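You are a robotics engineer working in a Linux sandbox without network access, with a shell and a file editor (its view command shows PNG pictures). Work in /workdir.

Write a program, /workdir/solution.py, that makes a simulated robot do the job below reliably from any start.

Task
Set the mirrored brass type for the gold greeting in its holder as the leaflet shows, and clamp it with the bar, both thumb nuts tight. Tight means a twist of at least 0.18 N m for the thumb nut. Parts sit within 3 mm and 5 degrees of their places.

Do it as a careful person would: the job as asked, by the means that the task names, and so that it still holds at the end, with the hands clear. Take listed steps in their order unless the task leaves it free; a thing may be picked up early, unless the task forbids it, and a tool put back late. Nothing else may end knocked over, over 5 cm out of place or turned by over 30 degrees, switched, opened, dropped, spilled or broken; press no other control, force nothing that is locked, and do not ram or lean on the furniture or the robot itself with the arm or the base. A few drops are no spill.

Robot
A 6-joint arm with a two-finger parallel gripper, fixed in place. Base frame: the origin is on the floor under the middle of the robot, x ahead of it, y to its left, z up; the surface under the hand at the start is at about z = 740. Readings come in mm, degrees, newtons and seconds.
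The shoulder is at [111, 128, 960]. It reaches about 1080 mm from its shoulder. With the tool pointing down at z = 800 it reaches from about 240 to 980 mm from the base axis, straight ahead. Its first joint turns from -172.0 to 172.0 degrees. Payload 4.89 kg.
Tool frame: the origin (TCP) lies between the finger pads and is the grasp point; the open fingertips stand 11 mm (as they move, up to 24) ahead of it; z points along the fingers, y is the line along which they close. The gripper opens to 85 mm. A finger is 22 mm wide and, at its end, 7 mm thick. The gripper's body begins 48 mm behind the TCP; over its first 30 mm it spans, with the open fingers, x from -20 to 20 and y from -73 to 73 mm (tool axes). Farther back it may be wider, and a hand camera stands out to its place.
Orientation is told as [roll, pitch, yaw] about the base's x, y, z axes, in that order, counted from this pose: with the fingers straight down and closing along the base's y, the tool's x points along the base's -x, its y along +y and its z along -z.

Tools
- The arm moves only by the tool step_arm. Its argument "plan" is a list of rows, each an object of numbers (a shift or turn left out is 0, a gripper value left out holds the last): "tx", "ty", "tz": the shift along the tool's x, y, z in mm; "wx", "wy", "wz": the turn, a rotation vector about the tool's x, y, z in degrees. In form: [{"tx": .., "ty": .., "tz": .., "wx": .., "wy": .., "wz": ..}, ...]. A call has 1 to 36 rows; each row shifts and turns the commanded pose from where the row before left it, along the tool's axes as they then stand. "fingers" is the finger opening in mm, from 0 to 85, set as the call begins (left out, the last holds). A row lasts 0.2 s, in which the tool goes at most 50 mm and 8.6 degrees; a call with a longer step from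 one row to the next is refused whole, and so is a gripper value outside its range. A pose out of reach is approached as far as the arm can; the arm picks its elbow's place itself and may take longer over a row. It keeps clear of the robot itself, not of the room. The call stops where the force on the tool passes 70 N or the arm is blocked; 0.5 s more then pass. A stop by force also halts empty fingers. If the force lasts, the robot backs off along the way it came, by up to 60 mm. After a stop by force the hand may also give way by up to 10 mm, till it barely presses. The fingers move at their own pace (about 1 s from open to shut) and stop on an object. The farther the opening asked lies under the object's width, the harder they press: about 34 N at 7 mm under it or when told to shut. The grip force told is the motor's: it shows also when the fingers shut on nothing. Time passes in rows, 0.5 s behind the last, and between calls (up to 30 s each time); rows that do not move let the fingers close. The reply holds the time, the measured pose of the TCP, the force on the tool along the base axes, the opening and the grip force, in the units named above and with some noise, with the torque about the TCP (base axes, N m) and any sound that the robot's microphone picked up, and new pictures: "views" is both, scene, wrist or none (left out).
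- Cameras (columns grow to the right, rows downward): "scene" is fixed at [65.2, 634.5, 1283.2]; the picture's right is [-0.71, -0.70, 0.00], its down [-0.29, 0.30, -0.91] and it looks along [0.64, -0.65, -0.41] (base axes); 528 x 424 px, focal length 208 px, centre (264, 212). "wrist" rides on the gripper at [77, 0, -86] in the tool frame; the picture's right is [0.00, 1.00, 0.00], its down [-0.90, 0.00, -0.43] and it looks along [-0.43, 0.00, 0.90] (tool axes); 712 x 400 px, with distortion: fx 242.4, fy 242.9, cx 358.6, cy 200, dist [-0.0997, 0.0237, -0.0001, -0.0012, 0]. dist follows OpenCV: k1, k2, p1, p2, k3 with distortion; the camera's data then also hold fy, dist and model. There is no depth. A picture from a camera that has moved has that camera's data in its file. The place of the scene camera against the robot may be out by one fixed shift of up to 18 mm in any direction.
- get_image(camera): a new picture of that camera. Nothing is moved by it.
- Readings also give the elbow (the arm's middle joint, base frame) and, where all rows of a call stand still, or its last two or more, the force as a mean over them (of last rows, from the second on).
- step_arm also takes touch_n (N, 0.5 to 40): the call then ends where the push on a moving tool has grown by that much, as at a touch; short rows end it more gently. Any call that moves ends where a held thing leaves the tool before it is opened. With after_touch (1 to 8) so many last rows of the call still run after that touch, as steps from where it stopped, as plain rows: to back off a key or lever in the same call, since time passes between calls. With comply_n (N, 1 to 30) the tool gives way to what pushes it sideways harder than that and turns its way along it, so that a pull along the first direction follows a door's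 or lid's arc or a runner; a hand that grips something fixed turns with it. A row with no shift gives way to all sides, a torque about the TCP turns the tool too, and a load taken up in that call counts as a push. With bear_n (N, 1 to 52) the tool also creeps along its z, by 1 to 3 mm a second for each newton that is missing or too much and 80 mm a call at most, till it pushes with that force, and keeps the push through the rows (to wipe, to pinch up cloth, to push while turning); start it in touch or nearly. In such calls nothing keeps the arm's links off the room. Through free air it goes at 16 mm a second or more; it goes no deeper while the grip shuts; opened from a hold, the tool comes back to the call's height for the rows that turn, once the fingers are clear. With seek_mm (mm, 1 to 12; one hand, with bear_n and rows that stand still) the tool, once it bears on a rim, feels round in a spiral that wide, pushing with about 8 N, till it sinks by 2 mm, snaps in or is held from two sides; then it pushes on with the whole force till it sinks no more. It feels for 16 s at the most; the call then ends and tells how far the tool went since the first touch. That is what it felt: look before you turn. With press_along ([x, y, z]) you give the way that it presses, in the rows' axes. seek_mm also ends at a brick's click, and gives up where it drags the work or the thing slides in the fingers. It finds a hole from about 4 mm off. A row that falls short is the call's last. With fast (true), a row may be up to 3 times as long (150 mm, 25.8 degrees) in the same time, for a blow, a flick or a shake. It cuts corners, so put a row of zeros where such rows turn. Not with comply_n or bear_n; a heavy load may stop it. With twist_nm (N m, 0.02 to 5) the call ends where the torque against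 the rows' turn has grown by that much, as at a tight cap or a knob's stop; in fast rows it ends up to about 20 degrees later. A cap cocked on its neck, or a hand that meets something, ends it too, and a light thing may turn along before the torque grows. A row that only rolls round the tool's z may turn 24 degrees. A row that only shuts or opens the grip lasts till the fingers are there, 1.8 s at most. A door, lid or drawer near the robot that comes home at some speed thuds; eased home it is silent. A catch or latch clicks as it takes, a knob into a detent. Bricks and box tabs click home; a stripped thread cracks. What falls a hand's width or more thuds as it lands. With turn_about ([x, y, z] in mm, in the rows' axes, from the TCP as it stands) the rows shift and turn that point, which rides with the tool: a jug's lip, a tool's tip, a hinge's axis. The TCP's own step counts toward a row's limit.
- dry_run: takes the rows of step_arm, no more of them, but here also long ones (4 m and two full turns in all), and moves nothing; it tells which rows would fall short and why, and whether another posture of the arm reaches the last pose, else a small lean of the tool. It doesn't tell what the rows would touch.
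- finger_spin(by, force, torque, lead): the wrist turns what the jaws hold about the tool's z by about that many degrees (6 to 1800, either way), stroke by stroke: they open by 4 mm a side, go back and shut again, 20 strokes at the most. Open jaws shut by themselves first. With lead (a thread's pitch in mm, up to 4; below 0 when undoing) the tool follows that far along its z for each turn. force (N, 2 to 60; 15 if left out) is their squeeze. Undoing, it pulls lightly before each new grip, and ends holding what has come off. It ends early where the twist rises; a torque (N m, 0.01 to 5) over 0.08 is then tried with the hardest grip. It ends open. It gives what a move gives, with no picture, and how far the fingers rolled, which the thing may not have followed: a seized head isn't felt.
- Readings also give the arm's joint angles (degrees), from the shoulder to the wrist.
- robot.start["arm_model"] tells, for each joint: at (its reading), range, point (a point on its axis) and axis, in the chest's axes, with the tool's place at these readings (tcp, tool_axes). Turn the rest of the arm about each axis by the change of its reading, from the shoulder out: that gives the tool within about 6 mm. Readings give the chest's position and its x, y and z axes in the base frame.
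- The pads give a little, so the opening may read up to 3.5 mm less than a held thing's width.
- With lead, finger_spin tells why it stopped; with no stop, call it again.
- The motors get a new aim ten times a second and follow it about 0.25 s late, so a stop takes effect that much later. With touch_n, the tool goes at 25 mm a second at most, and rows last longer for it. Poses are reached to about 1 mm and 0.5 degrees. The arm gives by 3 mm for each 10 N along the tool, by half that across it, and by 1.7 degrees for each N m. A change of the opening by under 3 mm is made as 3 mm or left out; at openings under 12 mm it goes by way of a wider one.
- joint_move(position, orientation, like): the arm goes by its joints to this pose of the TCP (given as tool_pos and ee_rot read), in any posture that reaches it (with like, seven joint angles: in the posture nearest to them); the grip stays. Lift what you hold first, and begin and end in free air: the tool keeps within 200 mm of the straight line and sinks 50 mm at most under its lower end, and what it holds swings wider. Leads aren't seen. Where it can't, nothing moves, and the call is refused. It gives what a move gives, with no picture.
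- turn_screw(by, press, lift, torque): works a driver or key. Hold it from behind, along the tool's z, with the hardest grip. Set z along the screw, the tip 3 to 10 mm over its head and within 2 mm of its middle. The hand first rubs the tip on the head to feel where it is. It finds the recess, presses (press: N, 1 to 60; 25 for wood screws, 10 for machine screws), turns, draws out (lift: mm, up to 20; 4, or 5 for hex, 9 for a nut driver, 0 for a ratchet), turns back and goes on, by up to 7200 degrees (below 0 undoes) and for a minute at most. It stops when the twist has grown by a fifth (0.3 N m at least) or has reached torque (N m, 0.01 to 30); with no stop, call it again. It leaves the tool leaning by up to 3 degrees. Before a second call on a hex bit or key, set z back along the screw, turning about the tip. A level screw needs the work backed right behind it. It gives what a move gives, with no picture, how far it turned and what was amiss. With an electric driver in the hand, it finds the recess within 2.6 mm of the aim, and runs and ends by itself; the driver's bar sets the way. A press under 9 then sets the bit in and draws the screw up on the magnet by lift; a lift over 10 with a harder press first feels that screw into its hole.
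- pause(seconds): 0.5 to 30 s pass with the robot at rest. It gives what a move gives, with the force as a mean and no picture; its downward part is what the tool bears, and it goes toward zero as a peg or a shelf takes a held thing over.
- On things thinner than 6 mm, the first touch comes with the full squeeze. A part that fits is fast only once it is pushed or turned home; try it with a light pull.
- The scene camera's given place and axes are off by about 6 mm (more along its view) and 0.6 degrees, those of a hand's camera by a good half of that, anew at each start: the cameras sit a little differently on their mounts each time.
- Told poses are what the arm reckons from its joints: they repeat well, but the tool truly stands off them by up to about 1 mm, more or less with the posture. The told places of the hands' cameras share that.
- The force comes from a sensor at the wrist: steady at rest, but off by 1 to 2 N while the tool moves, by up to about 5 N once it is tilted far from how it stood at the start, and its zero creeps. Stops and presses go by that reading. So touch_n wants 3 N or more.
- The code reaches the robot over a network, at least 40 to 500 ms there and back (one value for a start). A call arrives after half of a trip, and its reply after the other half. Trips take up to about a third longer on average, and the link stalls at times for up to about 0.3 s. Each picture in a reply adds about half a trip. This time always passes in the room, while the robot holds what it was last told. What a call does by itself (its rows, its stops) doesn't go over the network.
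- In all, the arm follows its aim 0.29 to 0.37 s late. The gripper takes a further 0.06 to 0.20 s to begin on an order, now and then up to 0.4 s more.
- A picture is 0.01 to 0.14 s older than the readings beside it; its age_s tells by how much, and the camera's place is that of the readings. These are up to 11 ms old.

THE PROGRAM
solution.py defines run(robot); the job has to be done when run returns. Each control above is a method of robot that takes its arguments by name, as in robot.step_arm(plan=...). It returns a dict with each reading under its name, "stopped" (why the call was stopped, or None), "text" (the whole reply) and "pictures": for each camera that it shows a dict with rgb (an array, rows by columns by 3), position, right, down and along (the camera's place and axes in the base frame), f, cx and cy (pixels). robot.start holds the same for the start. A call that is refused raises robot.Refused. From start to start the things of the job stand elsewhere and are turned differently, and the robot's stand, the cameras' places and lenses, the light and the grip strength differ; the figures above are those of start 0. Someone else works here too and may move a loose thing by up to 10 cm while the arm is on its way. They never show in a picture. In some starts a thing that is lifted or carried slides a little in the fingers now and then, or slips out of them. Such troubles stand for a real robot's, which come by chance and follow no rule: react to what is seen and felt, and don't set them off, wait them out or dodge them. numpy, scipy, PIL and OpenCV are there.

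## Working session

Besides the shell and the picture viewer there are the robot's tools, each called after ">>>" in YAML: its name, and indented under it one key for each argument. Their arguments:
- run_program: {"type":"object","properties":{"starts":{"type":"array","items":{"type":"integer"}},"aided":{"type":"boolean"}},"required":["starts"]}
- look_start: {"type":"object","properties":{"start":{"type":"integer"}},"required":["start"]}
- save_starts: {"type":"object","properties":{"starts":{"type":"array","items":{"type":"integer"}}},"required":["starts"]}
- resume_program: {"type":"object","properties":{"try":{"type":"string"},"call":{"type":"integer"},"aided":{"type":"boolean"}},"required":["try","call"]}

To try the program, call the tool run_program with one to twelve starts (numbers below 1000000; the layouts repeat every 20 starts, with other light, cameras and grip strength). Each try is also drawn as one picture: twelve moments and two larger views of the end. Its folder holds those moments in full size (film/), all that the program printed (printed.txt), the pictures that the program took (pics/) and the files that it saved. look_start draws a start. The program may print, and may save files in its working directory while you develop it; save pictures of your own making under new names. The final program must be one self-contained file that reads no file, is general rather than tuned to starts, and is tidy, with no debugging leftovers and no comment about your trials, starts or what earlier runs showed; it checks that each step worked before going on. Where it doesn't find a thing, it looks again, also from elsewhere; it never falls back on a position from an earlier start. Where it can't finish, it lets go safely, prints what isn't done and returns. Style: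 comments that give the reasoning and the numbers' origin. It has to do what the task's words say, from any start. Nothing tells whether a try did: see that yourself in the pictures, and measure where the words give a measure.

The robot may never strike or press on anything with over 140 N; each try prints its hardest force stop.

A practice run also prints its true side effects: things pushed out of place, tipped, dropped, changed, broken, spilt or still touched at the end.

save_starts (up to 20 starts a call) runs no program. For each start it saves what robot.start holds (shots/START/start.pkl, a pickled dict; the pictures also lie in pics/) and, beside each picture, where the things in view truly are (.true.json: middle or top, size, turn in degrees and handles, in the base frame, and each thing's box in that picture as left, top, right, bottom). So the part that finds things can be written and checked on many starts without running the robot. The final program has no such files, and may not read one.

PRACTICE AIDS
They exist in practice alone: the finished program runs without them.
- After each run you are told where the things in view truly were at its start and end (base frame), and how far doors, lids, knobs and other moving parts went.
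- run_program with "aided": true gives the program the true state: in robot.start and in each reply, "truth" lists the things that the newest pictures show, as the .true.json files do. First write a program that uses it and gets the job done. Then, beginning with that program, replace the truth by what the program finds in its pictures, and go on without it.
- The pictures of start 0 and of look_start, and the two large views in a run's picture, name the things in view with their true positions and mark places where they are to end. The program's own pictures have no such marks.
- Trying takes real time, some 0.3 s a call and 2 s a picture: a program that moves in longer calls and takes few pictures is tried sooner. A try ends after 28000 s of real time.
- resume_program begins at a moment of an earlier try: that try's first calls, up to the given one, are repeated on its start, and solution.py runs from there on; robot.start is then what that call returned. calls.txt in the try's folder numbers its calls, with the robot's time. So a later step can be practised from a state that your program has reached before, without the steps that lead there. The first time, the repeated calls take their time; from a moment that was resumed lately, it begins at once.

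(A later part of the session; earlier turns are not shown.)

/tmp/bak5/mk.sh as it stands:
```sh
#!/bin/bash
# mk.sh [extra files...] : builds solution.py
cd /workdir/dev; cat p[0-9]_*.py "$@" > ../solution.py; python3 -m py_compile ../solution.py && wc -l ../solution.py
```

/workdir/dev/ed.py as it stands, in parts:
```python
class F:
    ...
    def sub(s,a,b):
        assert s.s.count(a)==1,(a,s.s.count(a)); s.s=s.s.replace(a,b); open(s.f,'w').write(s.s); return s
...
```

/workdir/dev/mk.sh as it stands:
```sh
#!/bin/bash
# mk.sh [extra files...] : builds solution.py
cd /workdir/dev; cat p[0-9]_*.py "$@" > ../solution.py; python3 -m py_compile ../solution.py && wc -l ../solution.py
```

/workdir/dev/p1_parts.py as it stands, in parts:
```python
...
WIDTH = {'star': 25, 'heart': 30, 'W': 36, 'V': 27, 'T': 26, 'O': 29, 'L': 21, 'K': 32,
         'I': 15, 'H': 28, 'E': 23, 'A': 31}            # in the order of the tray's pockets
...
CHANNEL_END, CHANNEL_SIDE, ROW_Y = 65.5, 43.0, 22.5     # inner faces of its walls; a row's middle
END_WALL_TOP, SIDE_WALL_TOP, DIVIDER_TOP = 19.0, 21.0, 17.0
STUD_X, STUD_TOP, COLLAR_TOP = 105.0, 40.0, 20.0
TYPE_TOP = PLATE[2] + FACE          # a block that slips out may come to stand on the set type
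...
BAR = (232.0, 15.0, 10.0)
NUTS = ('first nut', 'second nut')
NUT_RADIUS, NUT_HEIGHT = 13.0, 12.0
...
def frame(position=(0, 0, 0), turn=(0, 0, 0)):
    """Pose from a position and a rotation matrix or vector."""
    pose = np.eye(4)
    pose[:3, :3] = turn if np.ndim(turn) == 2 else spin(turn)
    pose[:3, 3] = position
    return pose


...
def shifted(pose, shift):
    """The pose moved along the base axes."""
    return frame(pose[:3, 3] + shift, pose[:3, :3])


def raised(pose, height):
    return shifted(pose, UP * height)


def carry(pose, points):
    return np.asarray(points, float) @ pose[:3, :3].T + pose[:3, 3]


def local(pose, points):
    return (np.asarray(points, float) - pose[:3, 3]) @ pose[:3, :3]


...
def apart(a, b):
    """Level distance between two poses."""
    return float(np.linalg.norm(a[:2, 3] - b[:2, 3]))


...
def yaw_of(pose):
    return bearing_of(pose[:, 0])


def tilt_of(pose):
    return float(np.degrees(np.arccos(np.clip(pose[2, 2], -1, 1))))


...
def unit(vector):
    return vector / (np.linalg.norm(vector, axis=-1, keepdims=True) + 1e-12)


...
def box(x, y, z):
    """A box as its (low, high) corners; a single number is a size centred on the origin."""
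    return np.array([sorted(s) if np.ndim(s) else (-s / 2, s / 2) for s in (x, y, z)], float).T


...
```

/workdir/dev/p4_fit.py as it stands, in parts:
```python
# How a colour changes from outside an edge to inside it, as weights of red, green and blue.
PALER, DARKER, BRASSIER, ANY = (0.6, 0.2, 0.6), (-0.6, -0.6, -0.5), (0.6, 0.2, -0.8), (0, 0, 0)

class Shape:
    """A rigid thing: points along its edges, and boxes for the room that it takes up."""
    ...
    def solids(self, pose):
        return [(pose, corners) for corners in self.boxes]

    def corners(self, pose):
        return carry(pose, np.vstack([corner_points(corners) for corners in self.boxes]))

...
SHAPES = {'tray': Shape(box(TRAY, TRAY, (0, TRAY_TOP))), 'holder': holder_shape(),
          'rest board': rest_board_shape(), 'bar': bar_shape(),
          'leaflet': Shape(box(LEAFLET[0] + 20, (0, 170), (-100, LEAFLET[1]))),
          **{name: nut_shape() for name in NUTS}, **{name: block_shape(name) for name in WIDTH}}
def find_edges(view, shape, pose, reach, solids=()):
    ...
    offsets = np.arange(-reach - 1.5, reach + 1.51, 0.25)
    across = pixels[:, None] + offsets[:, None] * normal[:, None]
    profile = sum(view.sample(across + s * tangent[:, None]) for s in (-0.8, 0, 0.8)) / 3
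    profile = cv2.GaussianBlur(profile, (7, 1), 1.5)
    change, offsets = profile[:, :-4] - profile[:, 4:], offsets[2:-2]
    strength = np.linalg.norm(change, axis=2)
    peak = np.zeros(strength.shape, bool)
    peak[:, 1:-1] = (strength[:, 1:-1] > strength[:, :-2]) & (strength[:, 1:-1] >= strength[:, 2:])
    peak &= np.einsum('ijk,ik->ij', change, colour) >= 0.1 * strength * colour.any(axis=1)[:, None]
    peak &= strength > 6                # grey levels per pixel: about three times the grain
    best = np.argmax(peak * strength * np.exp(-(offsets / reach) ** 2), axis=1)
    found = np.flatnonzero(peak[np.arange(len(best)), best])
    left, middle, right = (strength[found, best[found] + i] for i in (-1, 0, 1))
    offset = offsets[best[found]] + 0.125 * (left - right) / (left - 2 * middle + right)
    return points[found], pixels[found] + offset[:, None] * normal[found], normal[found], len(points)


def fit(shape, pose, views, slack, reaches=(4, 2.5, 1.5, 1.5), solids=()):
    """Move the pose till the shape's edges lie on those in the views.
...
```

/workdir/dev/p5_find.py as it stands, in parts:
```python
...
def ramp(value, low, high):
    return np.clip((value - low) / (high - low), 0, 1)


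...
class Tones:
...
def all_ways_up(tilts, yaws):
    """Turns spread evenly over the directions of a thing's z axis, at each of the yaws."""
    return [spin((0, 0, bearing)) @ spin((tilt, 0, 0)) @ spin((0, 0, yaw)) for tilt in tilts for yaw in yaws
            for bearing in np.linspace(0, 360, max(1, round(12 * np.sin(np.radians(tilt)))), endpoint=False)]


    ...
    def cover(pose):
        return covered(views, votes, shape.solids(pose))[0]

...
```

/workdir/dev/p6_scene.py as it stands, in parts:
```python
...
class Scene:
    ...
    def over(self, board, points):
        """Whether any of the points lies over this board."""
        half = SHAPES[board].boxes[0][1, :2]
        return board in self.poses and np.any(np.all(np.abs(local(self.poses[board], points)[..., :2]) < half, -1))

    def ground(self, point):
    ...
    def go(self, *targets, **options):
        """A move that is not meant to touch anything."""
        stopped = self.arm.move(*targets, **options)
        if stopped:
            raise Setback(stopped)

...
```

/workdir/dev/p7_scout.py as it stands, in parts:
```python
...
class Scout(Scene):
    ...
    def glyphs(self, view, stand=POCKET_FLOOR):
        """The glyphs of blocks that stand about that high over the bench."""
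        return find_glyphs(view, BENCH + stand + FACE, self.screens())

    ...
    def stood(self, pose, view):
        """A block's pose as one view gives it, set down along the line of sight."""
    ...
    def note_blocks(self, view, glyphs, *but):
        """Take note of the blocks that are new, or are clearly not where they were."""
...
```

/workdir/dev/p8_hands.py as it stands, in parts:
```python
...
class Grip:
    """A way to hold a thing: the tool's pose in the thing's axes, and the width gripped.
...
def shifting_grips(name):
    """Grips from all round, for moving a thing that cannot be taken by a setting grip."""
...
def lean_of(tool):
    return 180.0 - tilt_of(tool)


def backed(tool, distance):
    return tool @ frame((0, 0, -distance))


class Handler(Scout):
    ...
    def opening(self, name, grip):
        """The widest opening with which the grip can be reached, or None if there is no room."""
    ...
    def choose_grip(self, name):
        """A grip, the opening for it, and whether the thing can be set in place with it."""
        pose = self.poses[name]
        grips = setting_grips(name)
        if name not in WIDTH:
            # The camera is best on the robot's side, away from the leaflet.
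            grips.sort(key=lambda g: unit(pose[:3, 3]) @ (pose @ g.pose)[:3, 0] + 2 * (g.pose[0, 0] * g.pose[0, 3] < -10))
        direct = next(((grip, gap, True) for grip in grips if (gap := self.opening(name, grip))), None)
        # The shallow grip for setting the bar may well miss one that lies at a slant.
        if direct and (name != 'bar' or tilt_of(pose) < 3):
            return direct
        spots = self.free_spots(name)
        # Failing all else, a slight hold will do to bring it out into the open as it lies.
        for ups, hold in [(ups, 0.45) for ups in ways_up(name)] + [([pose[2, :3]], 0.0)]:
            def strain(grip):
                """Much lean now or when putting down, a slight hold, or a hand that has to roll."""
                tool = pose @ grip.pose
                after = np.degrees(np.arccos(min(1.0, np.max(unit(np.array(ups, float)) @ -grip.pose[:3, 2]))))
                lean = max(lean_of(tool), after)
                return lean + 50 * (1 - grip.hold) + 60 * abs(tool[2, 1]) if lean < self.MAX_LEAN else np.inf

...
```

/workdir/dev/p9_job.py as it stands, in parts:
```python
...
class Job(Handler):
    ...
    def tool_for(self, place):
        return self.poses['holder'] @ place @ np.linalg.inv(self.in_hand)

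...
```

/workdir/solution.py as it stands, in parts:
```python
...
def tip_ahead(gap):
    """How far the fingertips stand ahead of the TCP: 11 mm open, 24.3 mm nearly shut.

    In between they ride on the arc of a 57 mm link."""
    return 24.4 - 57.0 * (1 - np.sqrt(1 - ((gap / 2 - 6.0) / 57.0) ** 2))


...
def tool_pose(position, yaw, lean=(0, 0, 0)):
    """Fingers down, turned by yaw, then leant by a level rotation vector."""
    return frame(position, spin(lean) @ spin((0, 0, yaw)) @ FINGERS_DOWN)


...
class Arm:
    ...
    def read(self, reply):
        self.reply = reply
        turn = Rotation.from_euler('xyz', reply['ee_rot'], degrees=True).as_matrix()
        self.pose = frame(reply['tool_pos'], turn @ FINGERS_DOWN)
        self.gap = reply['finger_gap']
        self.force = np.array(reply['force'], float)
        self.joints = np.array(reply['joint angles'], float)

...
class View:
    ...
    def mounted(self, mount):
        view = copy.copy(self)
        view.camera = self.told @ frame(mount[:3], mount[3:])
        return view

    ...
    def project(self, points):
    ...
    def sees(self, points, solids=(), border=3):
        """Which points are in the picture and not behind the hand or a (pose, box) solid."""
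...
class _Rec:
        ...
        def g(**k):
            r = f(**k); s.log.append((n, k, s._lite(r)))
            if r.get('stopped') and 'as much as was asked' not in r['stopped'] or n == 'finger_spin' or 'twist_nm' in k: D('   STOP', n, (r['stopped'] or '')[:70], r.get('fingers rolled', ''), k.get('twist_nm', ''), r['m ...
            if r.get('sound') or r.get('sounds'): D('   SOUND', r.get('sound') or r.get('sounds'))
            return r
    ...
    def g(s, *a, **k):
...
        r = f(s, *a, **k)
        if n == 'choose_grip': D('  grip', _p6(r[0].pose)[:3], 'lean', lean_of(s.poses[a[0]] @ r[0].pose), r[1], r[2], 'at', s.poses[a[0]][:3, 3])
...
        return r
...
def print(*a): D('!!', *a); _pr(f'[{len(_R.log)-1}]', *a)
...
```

```bash
cd /workdir/dev && mkdir -p /tmp/bak7 && cp p[0-9]_*.py /tmp/bak7/ && ./mk.sh && cd .. && awk 'length>110 {print FILENAME":"FNR": "length": "$0}' dev/p[0-9]_*.py; python3 -m pyflakes solution.py 2>&1 | head; python3 -m pycodestyle --max-line-length=120 solution.py 2>&1 | head -5; cat dev/ed.py; cat dev/dbg.py
```

```text
2048 ../solution.py
dev/p4_fit.py:146: 111:     shape = Shape(box(24, 11, (0, NUT_HEIGHT)), box(11, 24, (0, NUT_HEIGHT)), box(18.5, 18.5, (0, NUT_HEIGHT)))
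dev/p4_fit.py:178: 112:     normal *= np.sign(np.sum(normal * (view.project(carry(pose, points + 0.1 * outward)) - pixels), 1))[:, None]
dev/p5_find.py:50: 113:         self.grey = (1 - self.bench) * (1 - self.brown) * ramp(soft_blue, -0.25, -0.15) * ramp(light, -0.4, -0.2)
dev/p5_find.py:171: 111:         if view.sees(below)[0] and not view.sees(below, screens)[0] or not view.sees(centre[None], screens)[0]:
dev/p6_scene.py:28: 115:         return board in self.poses and np.any(np.all(np.abs(local(self.poses[board], points)[..., :2]) < half, -1))
dev/p7_scout.py:65: 112:                 self.note_blocks(view, {name: pose for name, pose in glyphs.items() if apart(pose, tray) < 150})
dev/p7_scout.py:79: 113:         for distance, turn, lean in ((230, 0, 22), (330, -95, 0), (220, -45, -15), (320, 45, -15), (210, 95, 0)):
dev/p7_scout.py:91: 116:             pixels = [(view.mounted(x[:6]).project(faces[which]) - seen).ravel() for view, which, seen in sightings]
dev/p7_scout.py:141: 121:             others = self.solids(name, *WIDTH, 'bar', *NUTS) + [s for n, p in found.items() for s in SHAPES[n].solids(p)]
dev/p7_scout.py:145: 111:             pose, share = fit(SHAPES[name], raised(pose, -thick), views, (8, 8, 0, 0, 0, 4), (7, 5, 3, 2, 1.5))
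dev/p7_scout.py:285: 126:             turns = all_ways_up(range(0, 181, 30), range(0, 180, 20)) if name in WIDTH else all_ways_up(range(0, 91, 15), [0])
dev/p7_scout.py:291: 113:             stands += [self.stood(glyphs[name], view) for view in views if name in (glyphs := self.glyphs(view))]
dev/p8_hands.py:29: 115:     return [Grip((side * x, 0, BAR[2] / 2), (0, 0, 90 + 90 * side), BAR[1]) for x in (20, -20) for side in (1, -1)]
dev/p8_hands.py:112: 111:                 if all(self.room(t, width + 12, name) > 1 for t in (tool, backed(tool, 40), raised(tool, 60))):
dev/p8_hands.py:122: 122:             grips.sort(key=lambda g: unit(pose[:3, 3]) @ (pose @ g.pose)[:3, 0] + 2 * (g.pose[0, 0] * g.pose[0, 3] < -10))
dev/p8_hands.py:133: 111:                 after = np.degrees(np.arccos(min(1.0, np.max(unit(np.array(ups, float)) @ -grip.pose[:3, 2]))))
dev/p8_hands.py:137: 118:             for grip in sorted((g for g in shifting_grips(name) if g.hold > hold and strain(g) < np.inf), key=strain):
dev/p8_hands.py:171: 111:         tools = [tool_pose((*middle[:2], top + tip_ahead(0)), yaw_of(pose) + yaw) for yaw in range(0, 360, 15)]
dev/p8_hands.py:172: 113:         tool = max(tools, key=lambda t: min(8, *(self.room(shifted(t, s * slide), 0, name) for s in (0, 0.5, 1)))
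dev/p8_hands.py:208: 116:             if np.linalg.norm(change[:3, 3]) < 8 and abs(yaw_of(change)) < 10 and (gap := self.opening(name, grip)):
dev/p9_job.py:105: 117:         return share > (0.65 if name in WIDTH else 0.5) and np.linalg.norm(miss[:3, 3]) < 2.8 and tilt_of(miss) < 4.5
dev/p9_job.py:137: 129:             if other in self.poses.keys() - {name, *self.done} and self.over('holder', SHAPES[other].corners(self.poses[other])):
dev/p9_job.py:235: 121:         pose, share = max((fit(SHAPES[name], raised(wanted, z), [view], (0.4, 0.4, 3, 0, 0, 0), solids=self.solids(name))
dev/p9_job.py:281: 111:             self.go(raised(self.tool_for(place), height + 8), raised(self.tool_for(place), height), free=False)
python3.13: No module named pyflakes
python3.13: No module named pycodestyle
class F:
    def __init__(s,f): s.f=f; s.s=open(f).read()
    def sub(s,a,b):
        assert s.s.count(a)==1,(a,s.s.count(a)); s.s=s.s.replace(a,b); open(s.f,'w').write(s.s); return s
    def span(s,a,b,new):
        assert s.s.count(a)==1,(a,s.s.count(a)); i=s.s.index(a); j=s.s.index(b,i); s.s=s.s[:i]+new+s.s[j:]; open(s.f,'w').write(s.s); return s


# ---- DEV ONLY ----
import pickle as _pk, time as _tm, sys as _sy, traceback as _tb
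np.set_printoptions(precision=1, suppress=True, linewidth=200)
class _Rec:
    def __init__(s, robot):
        s.r = robot; s.start = robot.start; s.Refused = robot.Refused; s.log = [('start', {}, s._lite(robot.start))]
    def _lite(s, r):
        r = dict(r)
        if r.get('pictures'):
            r['pictures'] = {k: dict(p, rgb=cv2.imencode('.png', np.asarray(p['rgb']))[1]) for k, p in r['pictures'].items()}
        return r
    def __getattr__(s, n):
        f = getattr(s.r, n)
        def g(**k):
            r = f(**k); s.log.append((n, k, s._lite(r)))
            if r.get('stopped') and 'as much as was asked' not in r['stopped'] or n == 'finger_spin' or 'twist_nm' in k: D('   STOP', n, (r['stopped'] or '')[:70], r.get('fingers rolled', ''), k.get('twist_nm', ''), r['moment'][2], r['gripper_force'])
            if r.get('sound') or r.get('sounds'): D('   SOUND', r.get('sound') or r.get('sounds'))
            return r
        return g
_run = _run0 = run
_lines = []
def D(*a):
    _lines.append(f'[{len(_R.log)-1 if "_R" in globals() else 0}] ' + ' '.join(f'{x:.2f}' if isinstance(x, float) else str(x) for x in a))
def _p6(p): return np.r_[p[:3, 3], spin_vector(p[:3, :3])]
_fit, _bf = fit, best_fit
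def fit(shape, pose, views, slack, *a, **k):
    r = _fit(shape, pose, views, slack, *a, **k); who = _sy._getframe(1).f_code.co_name
    if who == '<genexpr>': who = _sy._getframe(2).f_code.co_name
    if who not in ('find_glyphs', 'find_pose', '<listcomp>', 'best_fit'):
        D('   fit', who, [n for n in SHAPES if SHAPES[n] is shape], _p6(between(pose, r[0])), r[1])
    return r
def best_fit(shape, poses, *a, **k):
    r = _bf(shape, poses, *a, **k); f = _sy._getframe(1); who = f.f_code.co_name
    if who not in ('find_pose', '<listcomp>') and not (who == 'sits' and f.f_back.f_code.co_name == 'review' and r[1] > 0.8 and np.linalg.norm(between(poses[0], r[0])[:3, 3]) < 1.6) and not (who == 'follow_holder' and r[1] > 0.7 and apart(poses[0], r[0]) < 1) and not (who == 'hover' and 'sunk' in f.f_locals and r[1] < f.f_locals['share'] + 0.08 and 'believed' in f.f_locals and poses[0] is not f.f_locals['believed']):
        D('   fit', who, f.f_locals.get('name', ''), _p6(between(f.f_locals['believed'] if who == 'hover' else poses[0], r[0])), r[1])
    return r
_fp = find_pose
def find_pose(*a):
    r = _fp(*a); D('   find_pose', r[0][:3, 3], 'tilt', tilt_of(r[0]), 'yaw', yaw_of(r[0]), 'share', r[1], 'vote', r[2]); return r
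def _wrap(cls, n):
    f = getattr(cls, n)
    def g(s, *a, **k):
        if n not in ('choose_grip', 'free_spots'): D(n, *[x for x in a if isinstance(x, (str, int)) or np.shape(x) == (3,) and isinstance(x, np.ndarray)], 't', float(s.arm.reply['t']))
        r = f(s, *a, **k)
        if n == 'choose_grip': D('  grip', _p6(r[0].pose)[:3], 'lean', lean_of(s.poses[a[0]] @ r[0].pose), r[1], r[2], 'at', s.poses[a[0]][:3, 3])
        if n == 'free_spots': D('  spot', *[x[:2] for x in r])
        return r
    setattr(cls, n, g)
for _n in ('set_block', 'fit_bar', 'run_nut_down', 'tighten_nut', 'search', 'examine', 'put_down', 'recover', 'review', 'slide_out', 'choose_grip', 'free_spots'): _wrap(Job, _n)
_ji = Job.__init__
def _init(s, r):
    global _J; _J = s; _ji(s, r)
Job.__init__ = _init
_ar = Arm.run
def _arun(s, poses, look=False, free=True, **o):
    r = _ar(s, poses, look, free, **o)
    if ('touch_n' in o or 'bear_n' in o) and _J.held:
        p = _J.on_holder(); n = _J.held
        D('   seek' if 'bear_n' in o else '   feel', bool(r), p[:3, 3] - PLACES[n][:3, 3], 'yaw', yaw_of(p), 'F', s.force @ _J.poses['holder'][:3, :3], 'M', np.round(np.array(s.reply['moment']) @ _J.poses['holder'][:3, :3] * 10, 1), 'gap', float(s.gap))
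    return r
Arm.run = _arun
_pr = print
def print(*a): D('!!', *a); _pr(f'[{len(_R.log)-1}]', *a)
def run(robot):
    global _R
    _R = _Rec(robot)
    try: _run(_R)
    except Exception: _pr(_tb.format_exc()[-900:]); D(_tb.format_exc())
    finally:
        _pk.dump(_R.log, open('rec.pkl', 'wb')); open('log.txt', 'w').write('\n'.join(_lines) + '\n')
_ST = {}
_ns = Job.next_step
def _next(s, attempt):
    def vw(v): d = dict(v.__dict__); d['tones'] = dict(d['tones'].__dict__); return d
    if not _ST: _ST['views'] = [vw(v) for v in s.survey_views]; _ST['start'] = {k: v for k, v in s.arm.robot.start.items() if k != 'pictures'}
    _ST[len(_R.log) - 1] = copy.deepcopy(dict(poses=s.poses, last_seen=s.last_seen, done=s.done, held=s.held, in_hand=s.in_hand, bench=s.bench, tight=s.tight, screwed=s.screwed,
        mount=s.arm.mount, aim=s.arm.aim, doubt=s.arm.doubt, grip=s.grip and dict(s.grip.__dict__)))
    return _ns(s, attempt)
Job.next_step = _next
_run1 = run
def run(robot):
    try: _run1(robot)
    finally:
        for v in _ST.get('views', []):
            v['image'] = v['image'].astype(np.uint8); v['tones'] = {'bench': v['tones']['bench'].astype(np.float32)}
        _pk.dump(_ST, open('states.pkl', 'wb'))
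_co = Job.carry_out
def _carry(s):
    try: return _co(s)
    except GiveUp: raise
    except Exception: _pr(_tb.format_exc()[-900:]); D(_tb.format_exc()); raise
Job.carry_out = _carry
```

```bash
cd /workdir && python3 - <<'E'
import ast,re
src=open('solution.py').read()
t=ast.parse(src)
names=set()
for n in ast.walk(t):
    if isinstance(n,(ast.FunctionDef,ast.ClassDef)): names.add(n.name)
for n in t.body:
    if isinstance(n,ast.Assign):
        for x in ast.walk(n):
            if isinstance(x,ast.Name) and isinstance(x.ctx,ast.Store): names.add(x.id)
for n in ast.walk(t):
    if isinstance(n,ast.Attribute) and isinstance(n.ctx,ast.Store): names.add(n.attr)
for nm in sorted(names):
    c=len(re.findall(r'\b'+nm+r'\b',src))
    if c<2: print('once',nm)
# unused locals/args
for f in ast.walk(t):
    if isinstance(f,ast.FunctionDef):
        st={x.id for x in ast.walk(f) if isinstance(x,ast.Name) and isinstance(x.ctx,ast.Store)}|{a.arg for a in f.args.args}
        ld={x.id for x in ast.walk(f) if isinstance(x,ast.Name) and isinstance(x.ctx,ast.Load)}
        u=st-ld-{'_','self'}
        if u: print(f.name,u)
E
grep -n -i -E "trial|start [0-9]|earlier|run [0-9]|debug|todo|seen in|practice" solution.py
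```

```text
once ANY
once DIVIDER_TOP
check_all {'attempt'}
stand_clear {'attempt'}
921:                trial = pose @ frame(shape.middle + step[:3], step[3:]) @ frame(-shape.middle)
922:                if (score := cover(trial)) > best:
923:                    pose, best = trial, score
1143:            pixels = [(view.mounted(x[:6]).project(faces[which]) - seen).ravel() for view, which, seen in sightings]
```

```bash
cd /workdir/dev && python3 - <<'E'
from ed import F
F('p1_parts.py').sub("END_WALL_TOP, SIDE_WALL_TOP, DIVIDER_TOP = 19.0, 21.0, 17.0","END_WALL_TOP, SIDE_WALL_TOP = 19.0, 21.0")
f=F('p4_fit.py')
f.sub("PALER, DARKER, BRASSIER, ANY = (0.6, 0.2, 0.6), (-0.6, -0.6, -0.5), (0.6, 0.2, -0.8), (0, 0, 0)","PALER, DARKER, BRASSIER = (0.6, 0.2, 0.6), (-0.6, -0.6, -0.5), (0.6, 0.2, -0.8)")
f.sub("""    shape = Shape(box(24, 11, (0, NUT_HEIGHT)), box(11, 24, (0, NUT_HEIGHT)), box(18.5, 18.5, (0, NUT_HEIGHT)))
""","""    shape = Shape(*(box(x, y, (0, NUT_HEIGHT)) for x, y in ((24, 11), (11, 24), (18.5, 18.5))))
""")
f.sub("""    normal *= np.sign(np.sum(normal * (view.project(carry(pose, points + 0.1 * outward)) - pixels), 1))[:, None]
""","""    outside = view.project(carry(pose, points + 0.1 * outward)) - pixels
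    normal *= np.sign(np.sum(normal * outside, 1))[:, None]
""")
f.sub("""np.einsum('ijk,ik->ij', change, colour) >= 0.1 * strength * colour.any(axis=1)[:, None]""","""np.einsum('ijk,ik->ij', change, colour) >= 0.1 * strength""")
f=F('p5_find.py')
f.sub("""        self.grey = (1 - self.bench) * (1 - self.brown) * ramp(soft_blue, -0.25, -0.15) * ramp(light, -0.4, -0.2)
""","""        neither = (1 - self.bench) * (1 - self.brown)
        self.grey = neither * ramp(soft_blue, -0.25, -0.15) * ramp(light, -0.4, -0.2)
""")
f.sub("""        if view.sees(below)[0] and not view.sees(below, screens)[0] or not view.sees(centre[None], screens)[0]:
            continue
""","""        screen_behind = view.sees(below)[0] and not view.sees(below, screens)[0]
        if screen_behind or not view.sees(centre[None], screens)[0]:
            continue
""")
f.sub("""                trial = pose @ frame(shape.middle + step[:3], step[3:]) @ frame(-shape.middle)
                if (score := cover(trial)) > best:
                    pose, best = trial, score
""","""                moved = pose @ frame(shape.middle + step[:3], step[3:]) @ frame(-shape.middle)
                if (score := cover(moved)) > best:
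                    pose, best = moved, score
""")
f=F('p6_scene.py')
f.sub("""        half = SHAPES[board].boxes[0][1, :2]
        return board in self.poses and np.any(np.all(np.abs(local(self.poses[board], points)[..., :2]) < half, -1))
""","""        if board not in self.poses:
            return False
        half = SHAPES[board].boxes[0][1, :2]
        return np.any(np.all(np.abs(local(self.poses[board], points)[..., :2]) < half, -1))
""")
f=F('p7_scout.py')
f.sub("""                self.note_blocks(view, {name: pose for name, pose in glyphs.items() if apart(pose, tray) < 150})
""","""                self.note_blocks(view, {n: pose for n, pose in glyphs.items() if apart(pose, tray) < 150})
""")
f.sub("""        for distance, turn, lean in ((230, 0, 22), (330, -95, 0), (220, -45, -15), (320, 45, -15), (210, 95, 0)):
""","""        viewpoints = (230, 0, 22), (330, -95, 0), (220, -45, -15), (320, 45, -15), (210, 95, 0)
        for distance, turn, lean in viewpoints:
""")
f.sub("""            pixels = [(view.mounted(x[:6]).project(faces[which]) - seen).ravel() for view, which, seen in sightings]
""","""            pixels = [(view.mounted(x[:6]).project(faces[which]) - seen).ravel()
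                      for view, which, seen in sightings]
""")
f.sub("""            others = self.solids(name, *WIDTH, 'bar', *NUTS) + [s for n, p in found.items() for s in SHAPES[n].solids(p)]
""","""            others = self.solids(name, *WIDTH, 'bar', *NUTS)
            others += [solid for other, pose in found.items() for solid in SHAPES[other].solids(pose)]
""")
f.sub("""            pose, share = fit(SHAPES[name], raised(pose, -thick), views, (8, 8, 0, 0, 0, 4), (7, 5, 3, 2, 1.5))
""","""            pose, share = fit(SHAPES[name], raised(pose, -thick), views,
                              (8, 8, 0, 0, 0, 4), (7, 5, 3, 2, 1.5))
""")
f.sub("""            turns = all_ways_up(range(0, 181, 30), range(0, 180, 20)) if name in WIDTH else all_ways_up(range(0, 91, 15), [0])
            starts = [frame(middle, turn) for turn in turns]
""","""            tilts, yaws = (range(0, 181, 30), range(0, 180, 20)) if name in WIDTH else (range(0, 91, 15), [0])
            starts = [frame(middle, turn) for turn in all_ways_up(tilts, yaws)]
""")
f.sub("""            stands += [self.stood(glyphs[name], view) for view in views if name in (glyphs := self.glyphs(view))]
            stands += [glyphs[name] for view in views if name in (glyphs := self.glyphs(view, TYPE_TOP))]
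""","""            stands += [self.stood(seen[name], view) for view in views if name in (seen := self.glyphs(view))]
            stands += [seen[name] for view in views if name in (seen := self.glyphs(view, TYPE_TOP))]
""")
f=F('p8_hands.py')
f.sub("""    return [Grip((side * x, 0, BAR[2] / 2), (0, 0, 90 + 90 * side), BAR[1]) for x in (20, -20) for side in (1, -1)]
""","""    return [Grip((side * x, 0, BAR[2] / 2), (0, 0, 90 + 90 * side), BAR[1])
            for x in (20, -20) for side in (1, -1)]
""")
f.sub("""                if all(self.room(t, width + 12, name) > 1 for t in (tool, backed(tool, 40), raised(tool, 60))):
""","""                way = tool, backed(tool, 40), raised(tool, 60)
                if all(self.room(pose, width + 12, name) > 1 for pose in way):
""")
f.sub("""            # The camera is best on the robot's side, away from the leaflet.
            grips.sort(key=lambda g: unit(pose[:3, 3]) @ (pose @ g.pose)[:3, 0] + 2 * (g.pose[0, 0] * g.pose[0, 3] < -10))
""","""            # The camera is best toward the bar's nearer end, and then on the robot's side,
            # away from the leaflet.
            grips.sort(key=lambda g: 2 * (g.pose[0, 0] * g.pose[0, 3] < -10)
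                       + unit(pose[:3, 3]) @ (pose @ g.pose)[:3, 0])
""")
f.sub("""                after = np.degrees(np.arccos(min(1.0, np.max(unit(np.array(ups, float)) @ -grip.pose[:3, 2]))))
                lean = max(lean_of(tool), after)
""","""                upright = np.max(unit(np.array(ups, float)) @ -grip.pose[:3, 2])
                lean = max(lean_of(tool), np.degrees(np.arccos(min(1.0, upright))))
""")
f.sub("""            for grip in sorted((g for g in shifting_grips(name) if g.hold > hold and strain(g) < np.inf), key=strain):
""","""            usable = [grip for grip in shifting_grips(name) if grip.hold > hold and strain(grip) < np.inf]
            for grip in sorted(usable, key=strain):
""")
f.sub("""        tools = [tool_pose((*middle[:2], top + tip_ahead(0)), yaw_of(pose) + yaw) for yaw in range(0, 360, 15)]
        tool = max(tools, key=lambda t: min(8, *(self.room(shifted(t, s * slide), 0, name) for s in (0, 0.5, 1)))
                   + abs(t[:3, 0] @ pose[:3, 0]))
""","""
        def ease(tool):
            room = min(8, *(self.room(shifted(tool, s * slide), 0, name) for s in (0, 0.5, 1)))
            return room + abs(tool[:3, 0] @ pose[:3, 0])

        tool = max((tool_pose((*middle[:2], top + tip_ahead(0)), yaw_of(pose) + yaw)
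                    for yaw in range(0, 360, 15)), key=ease)
""")
f.sub("""            if np.linalg.norm(change[:3, 3]) < 8 and abs(yaw_of(change)) < 10 and (gap := self.opening(name, grip)):
                break
""","""            as_planned = np.linalg.norm(change[:3, 3]) < 8 and abs(yaw_of(change)) < 10
            if as_planned and (gap := self.opening(name, grip)):
                break
""")
f=F('p9_job.py')
f.sub("""        return share > (0.65 if name in WIDTH else 0.5) and np.linalg.norm(miss[:3, 3]) < 2.8 and tilt_of(miss) < 4.5
""","""        shows = share > (0.65 if name in WIDTH else 0.5)
        return shows and np.linalg.norm(miss[:3, 3]) < 2.8 and tilt_of(miss) < 4.5
""")
f.sub("""            if other in self.poses.keys() - {name, *self.done} and self.over('holder', SHAPES[other].corners(self.poses[other])):
""","""            loose = other in self.poses.keys() - {name, *self.done}
            if loose and self.over('holder', SHAPES[other].corners(self.poses[other])):
""")
f.sub("""        pose, share = max((fit(SHAPES[name], raised(wanted, z), [view], (0.4, 0.4, 3, 0, 0, 0), solids=self.solids(name))
                           for z in (0, 5)), key=lambda result: result[1])
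""","""        fits = [fit(SHAPES[name], raised(wanted, z), [view], (0.4, 0.4, 3, 0, 0, 0), solids=self.solids(name))
                for z in (0, 5)]
        pose, share = max(fits, key=lambda result: result[1])
""")
f.sub("""            self.go(raised(self.tool_for(place), height + 8), raised(self.tool_for(place), height), free=False)
""","""            tool = raised(self.tool_for(place), height)
            self.go(raised(tool, 8), tool, free=False)
""")
E
grep -n "(0, 0, 0))" p4_fit.py; grep -n "edge(\|prism(" p[0-9]_*.py | cut -c1-170; for f in p[0-9]_*.py; do tail -c 30 $f | xxd | tail -1; done; ./mk.sh; awk 'length>110 {print FILENAME":"FNR": "length": "$0}' ../solution.py; grep -n -B1 -A1 '^$' ../solution.py >/dev/null; python3 - <<'E'
import re
s=open('/workdir/solution.py').read()
print('4+ blank', len(re.findall(r'\n\n\n\n',s)), 'trailing ws', len(re.findall(r'[ \t]+\n',s)), repr(s[-30:]))
for m in re.finditer(r'[^\n]\n\n?(def |class |@functools|# ------)',s):
    ln=s[:m.end()].count('\n')+1
    prev=s.split('\n')[ln-2]
    if not prev.startswith(('@','#')): print(ln, s.split('\n')[ln-1])
E
```

```text
p4_fit.py:15:    def edge(self, a, b, face, other, colour, crease=False, spacing=2.5):
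p4_fit.py:24:    def prism(self, outline, low, high, colour, rim=None, base=True, spacing=2.5):
p4_fit.py:29:            self.edge(a + UP * high, b + UP * high, UP, normal, rim or colour, rim is not None, spacing)
p4_fit.py:31:                self.edge(a + UP * low, a + UP * high, before, normal, colour, False, spacing)
p4_fit.py:33:                    self.edge(a + UP * low, b + UP * low, -UP, normal, colour, False, spacing)
p4_fit.py:105:            shape.edge(a, b, UP, unit(np.cross(b - a, UP)), PALER, True)
p4_fit.py:107:        shape.prism(rectangle(width, HEAD), SHOULDER, NECK, BRASSIER, rim=DARKER, base=False)
p4_fit.py:108:        shape.prism(rectangle(width - 0.3, FOOT - 0.3), 0.15, SHOULDER - 0.15, BRASSIER)
p4_fit.py:117:    shape.prism(rectangle(length - 0.7, width - 0.7), thick - 0.35, thick - 0.35, PALER, rim=PALER, spacing=3)
p4_fit.py:124:        shape.edge((-70, s * 49.2, top), (70, s * 49.2, top), UP, (0, s, 0), PALER, spacing=4)
p4_fit.py:135:    return shape.prism(rectangle(width - 0.5, length - 0.5), thick, thick, PALER, rim=PALER, spacing=4)
p4_fit.py:141:    return shape.prism(rectangle(length, width), 0, thick, DARKER, spacing=2)
p4_fit.py:147:    shape.prism(circle(NUT_RADIUS - 0.15, 40), 0.2, NUT_HEIGHT - 0.2, BRASSIER, rim=BRASSIER)
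p4_fit.py:148:    shape.prism(circle(3.0, 20)[::-1], NUT_HEIGHT, NUT_HEIGHT, BRASSIER, rim=(0.8, 0.6, 0))
2071 ../solution.py
4+ blank 0 trailing ws 0 "d clamped, both nuts tight.')\n"
19 # ---------------------------------------------------------------------------------------bash: xxd: command not found
bash: xxd: command not found
bash: xxd: command not found
bash: xxd: command not found
bash: xxd: command not found
bash: xxd: command not found
bash: xxd: command not found
bash: xxd: command not found
bash: xxd: command not found
```

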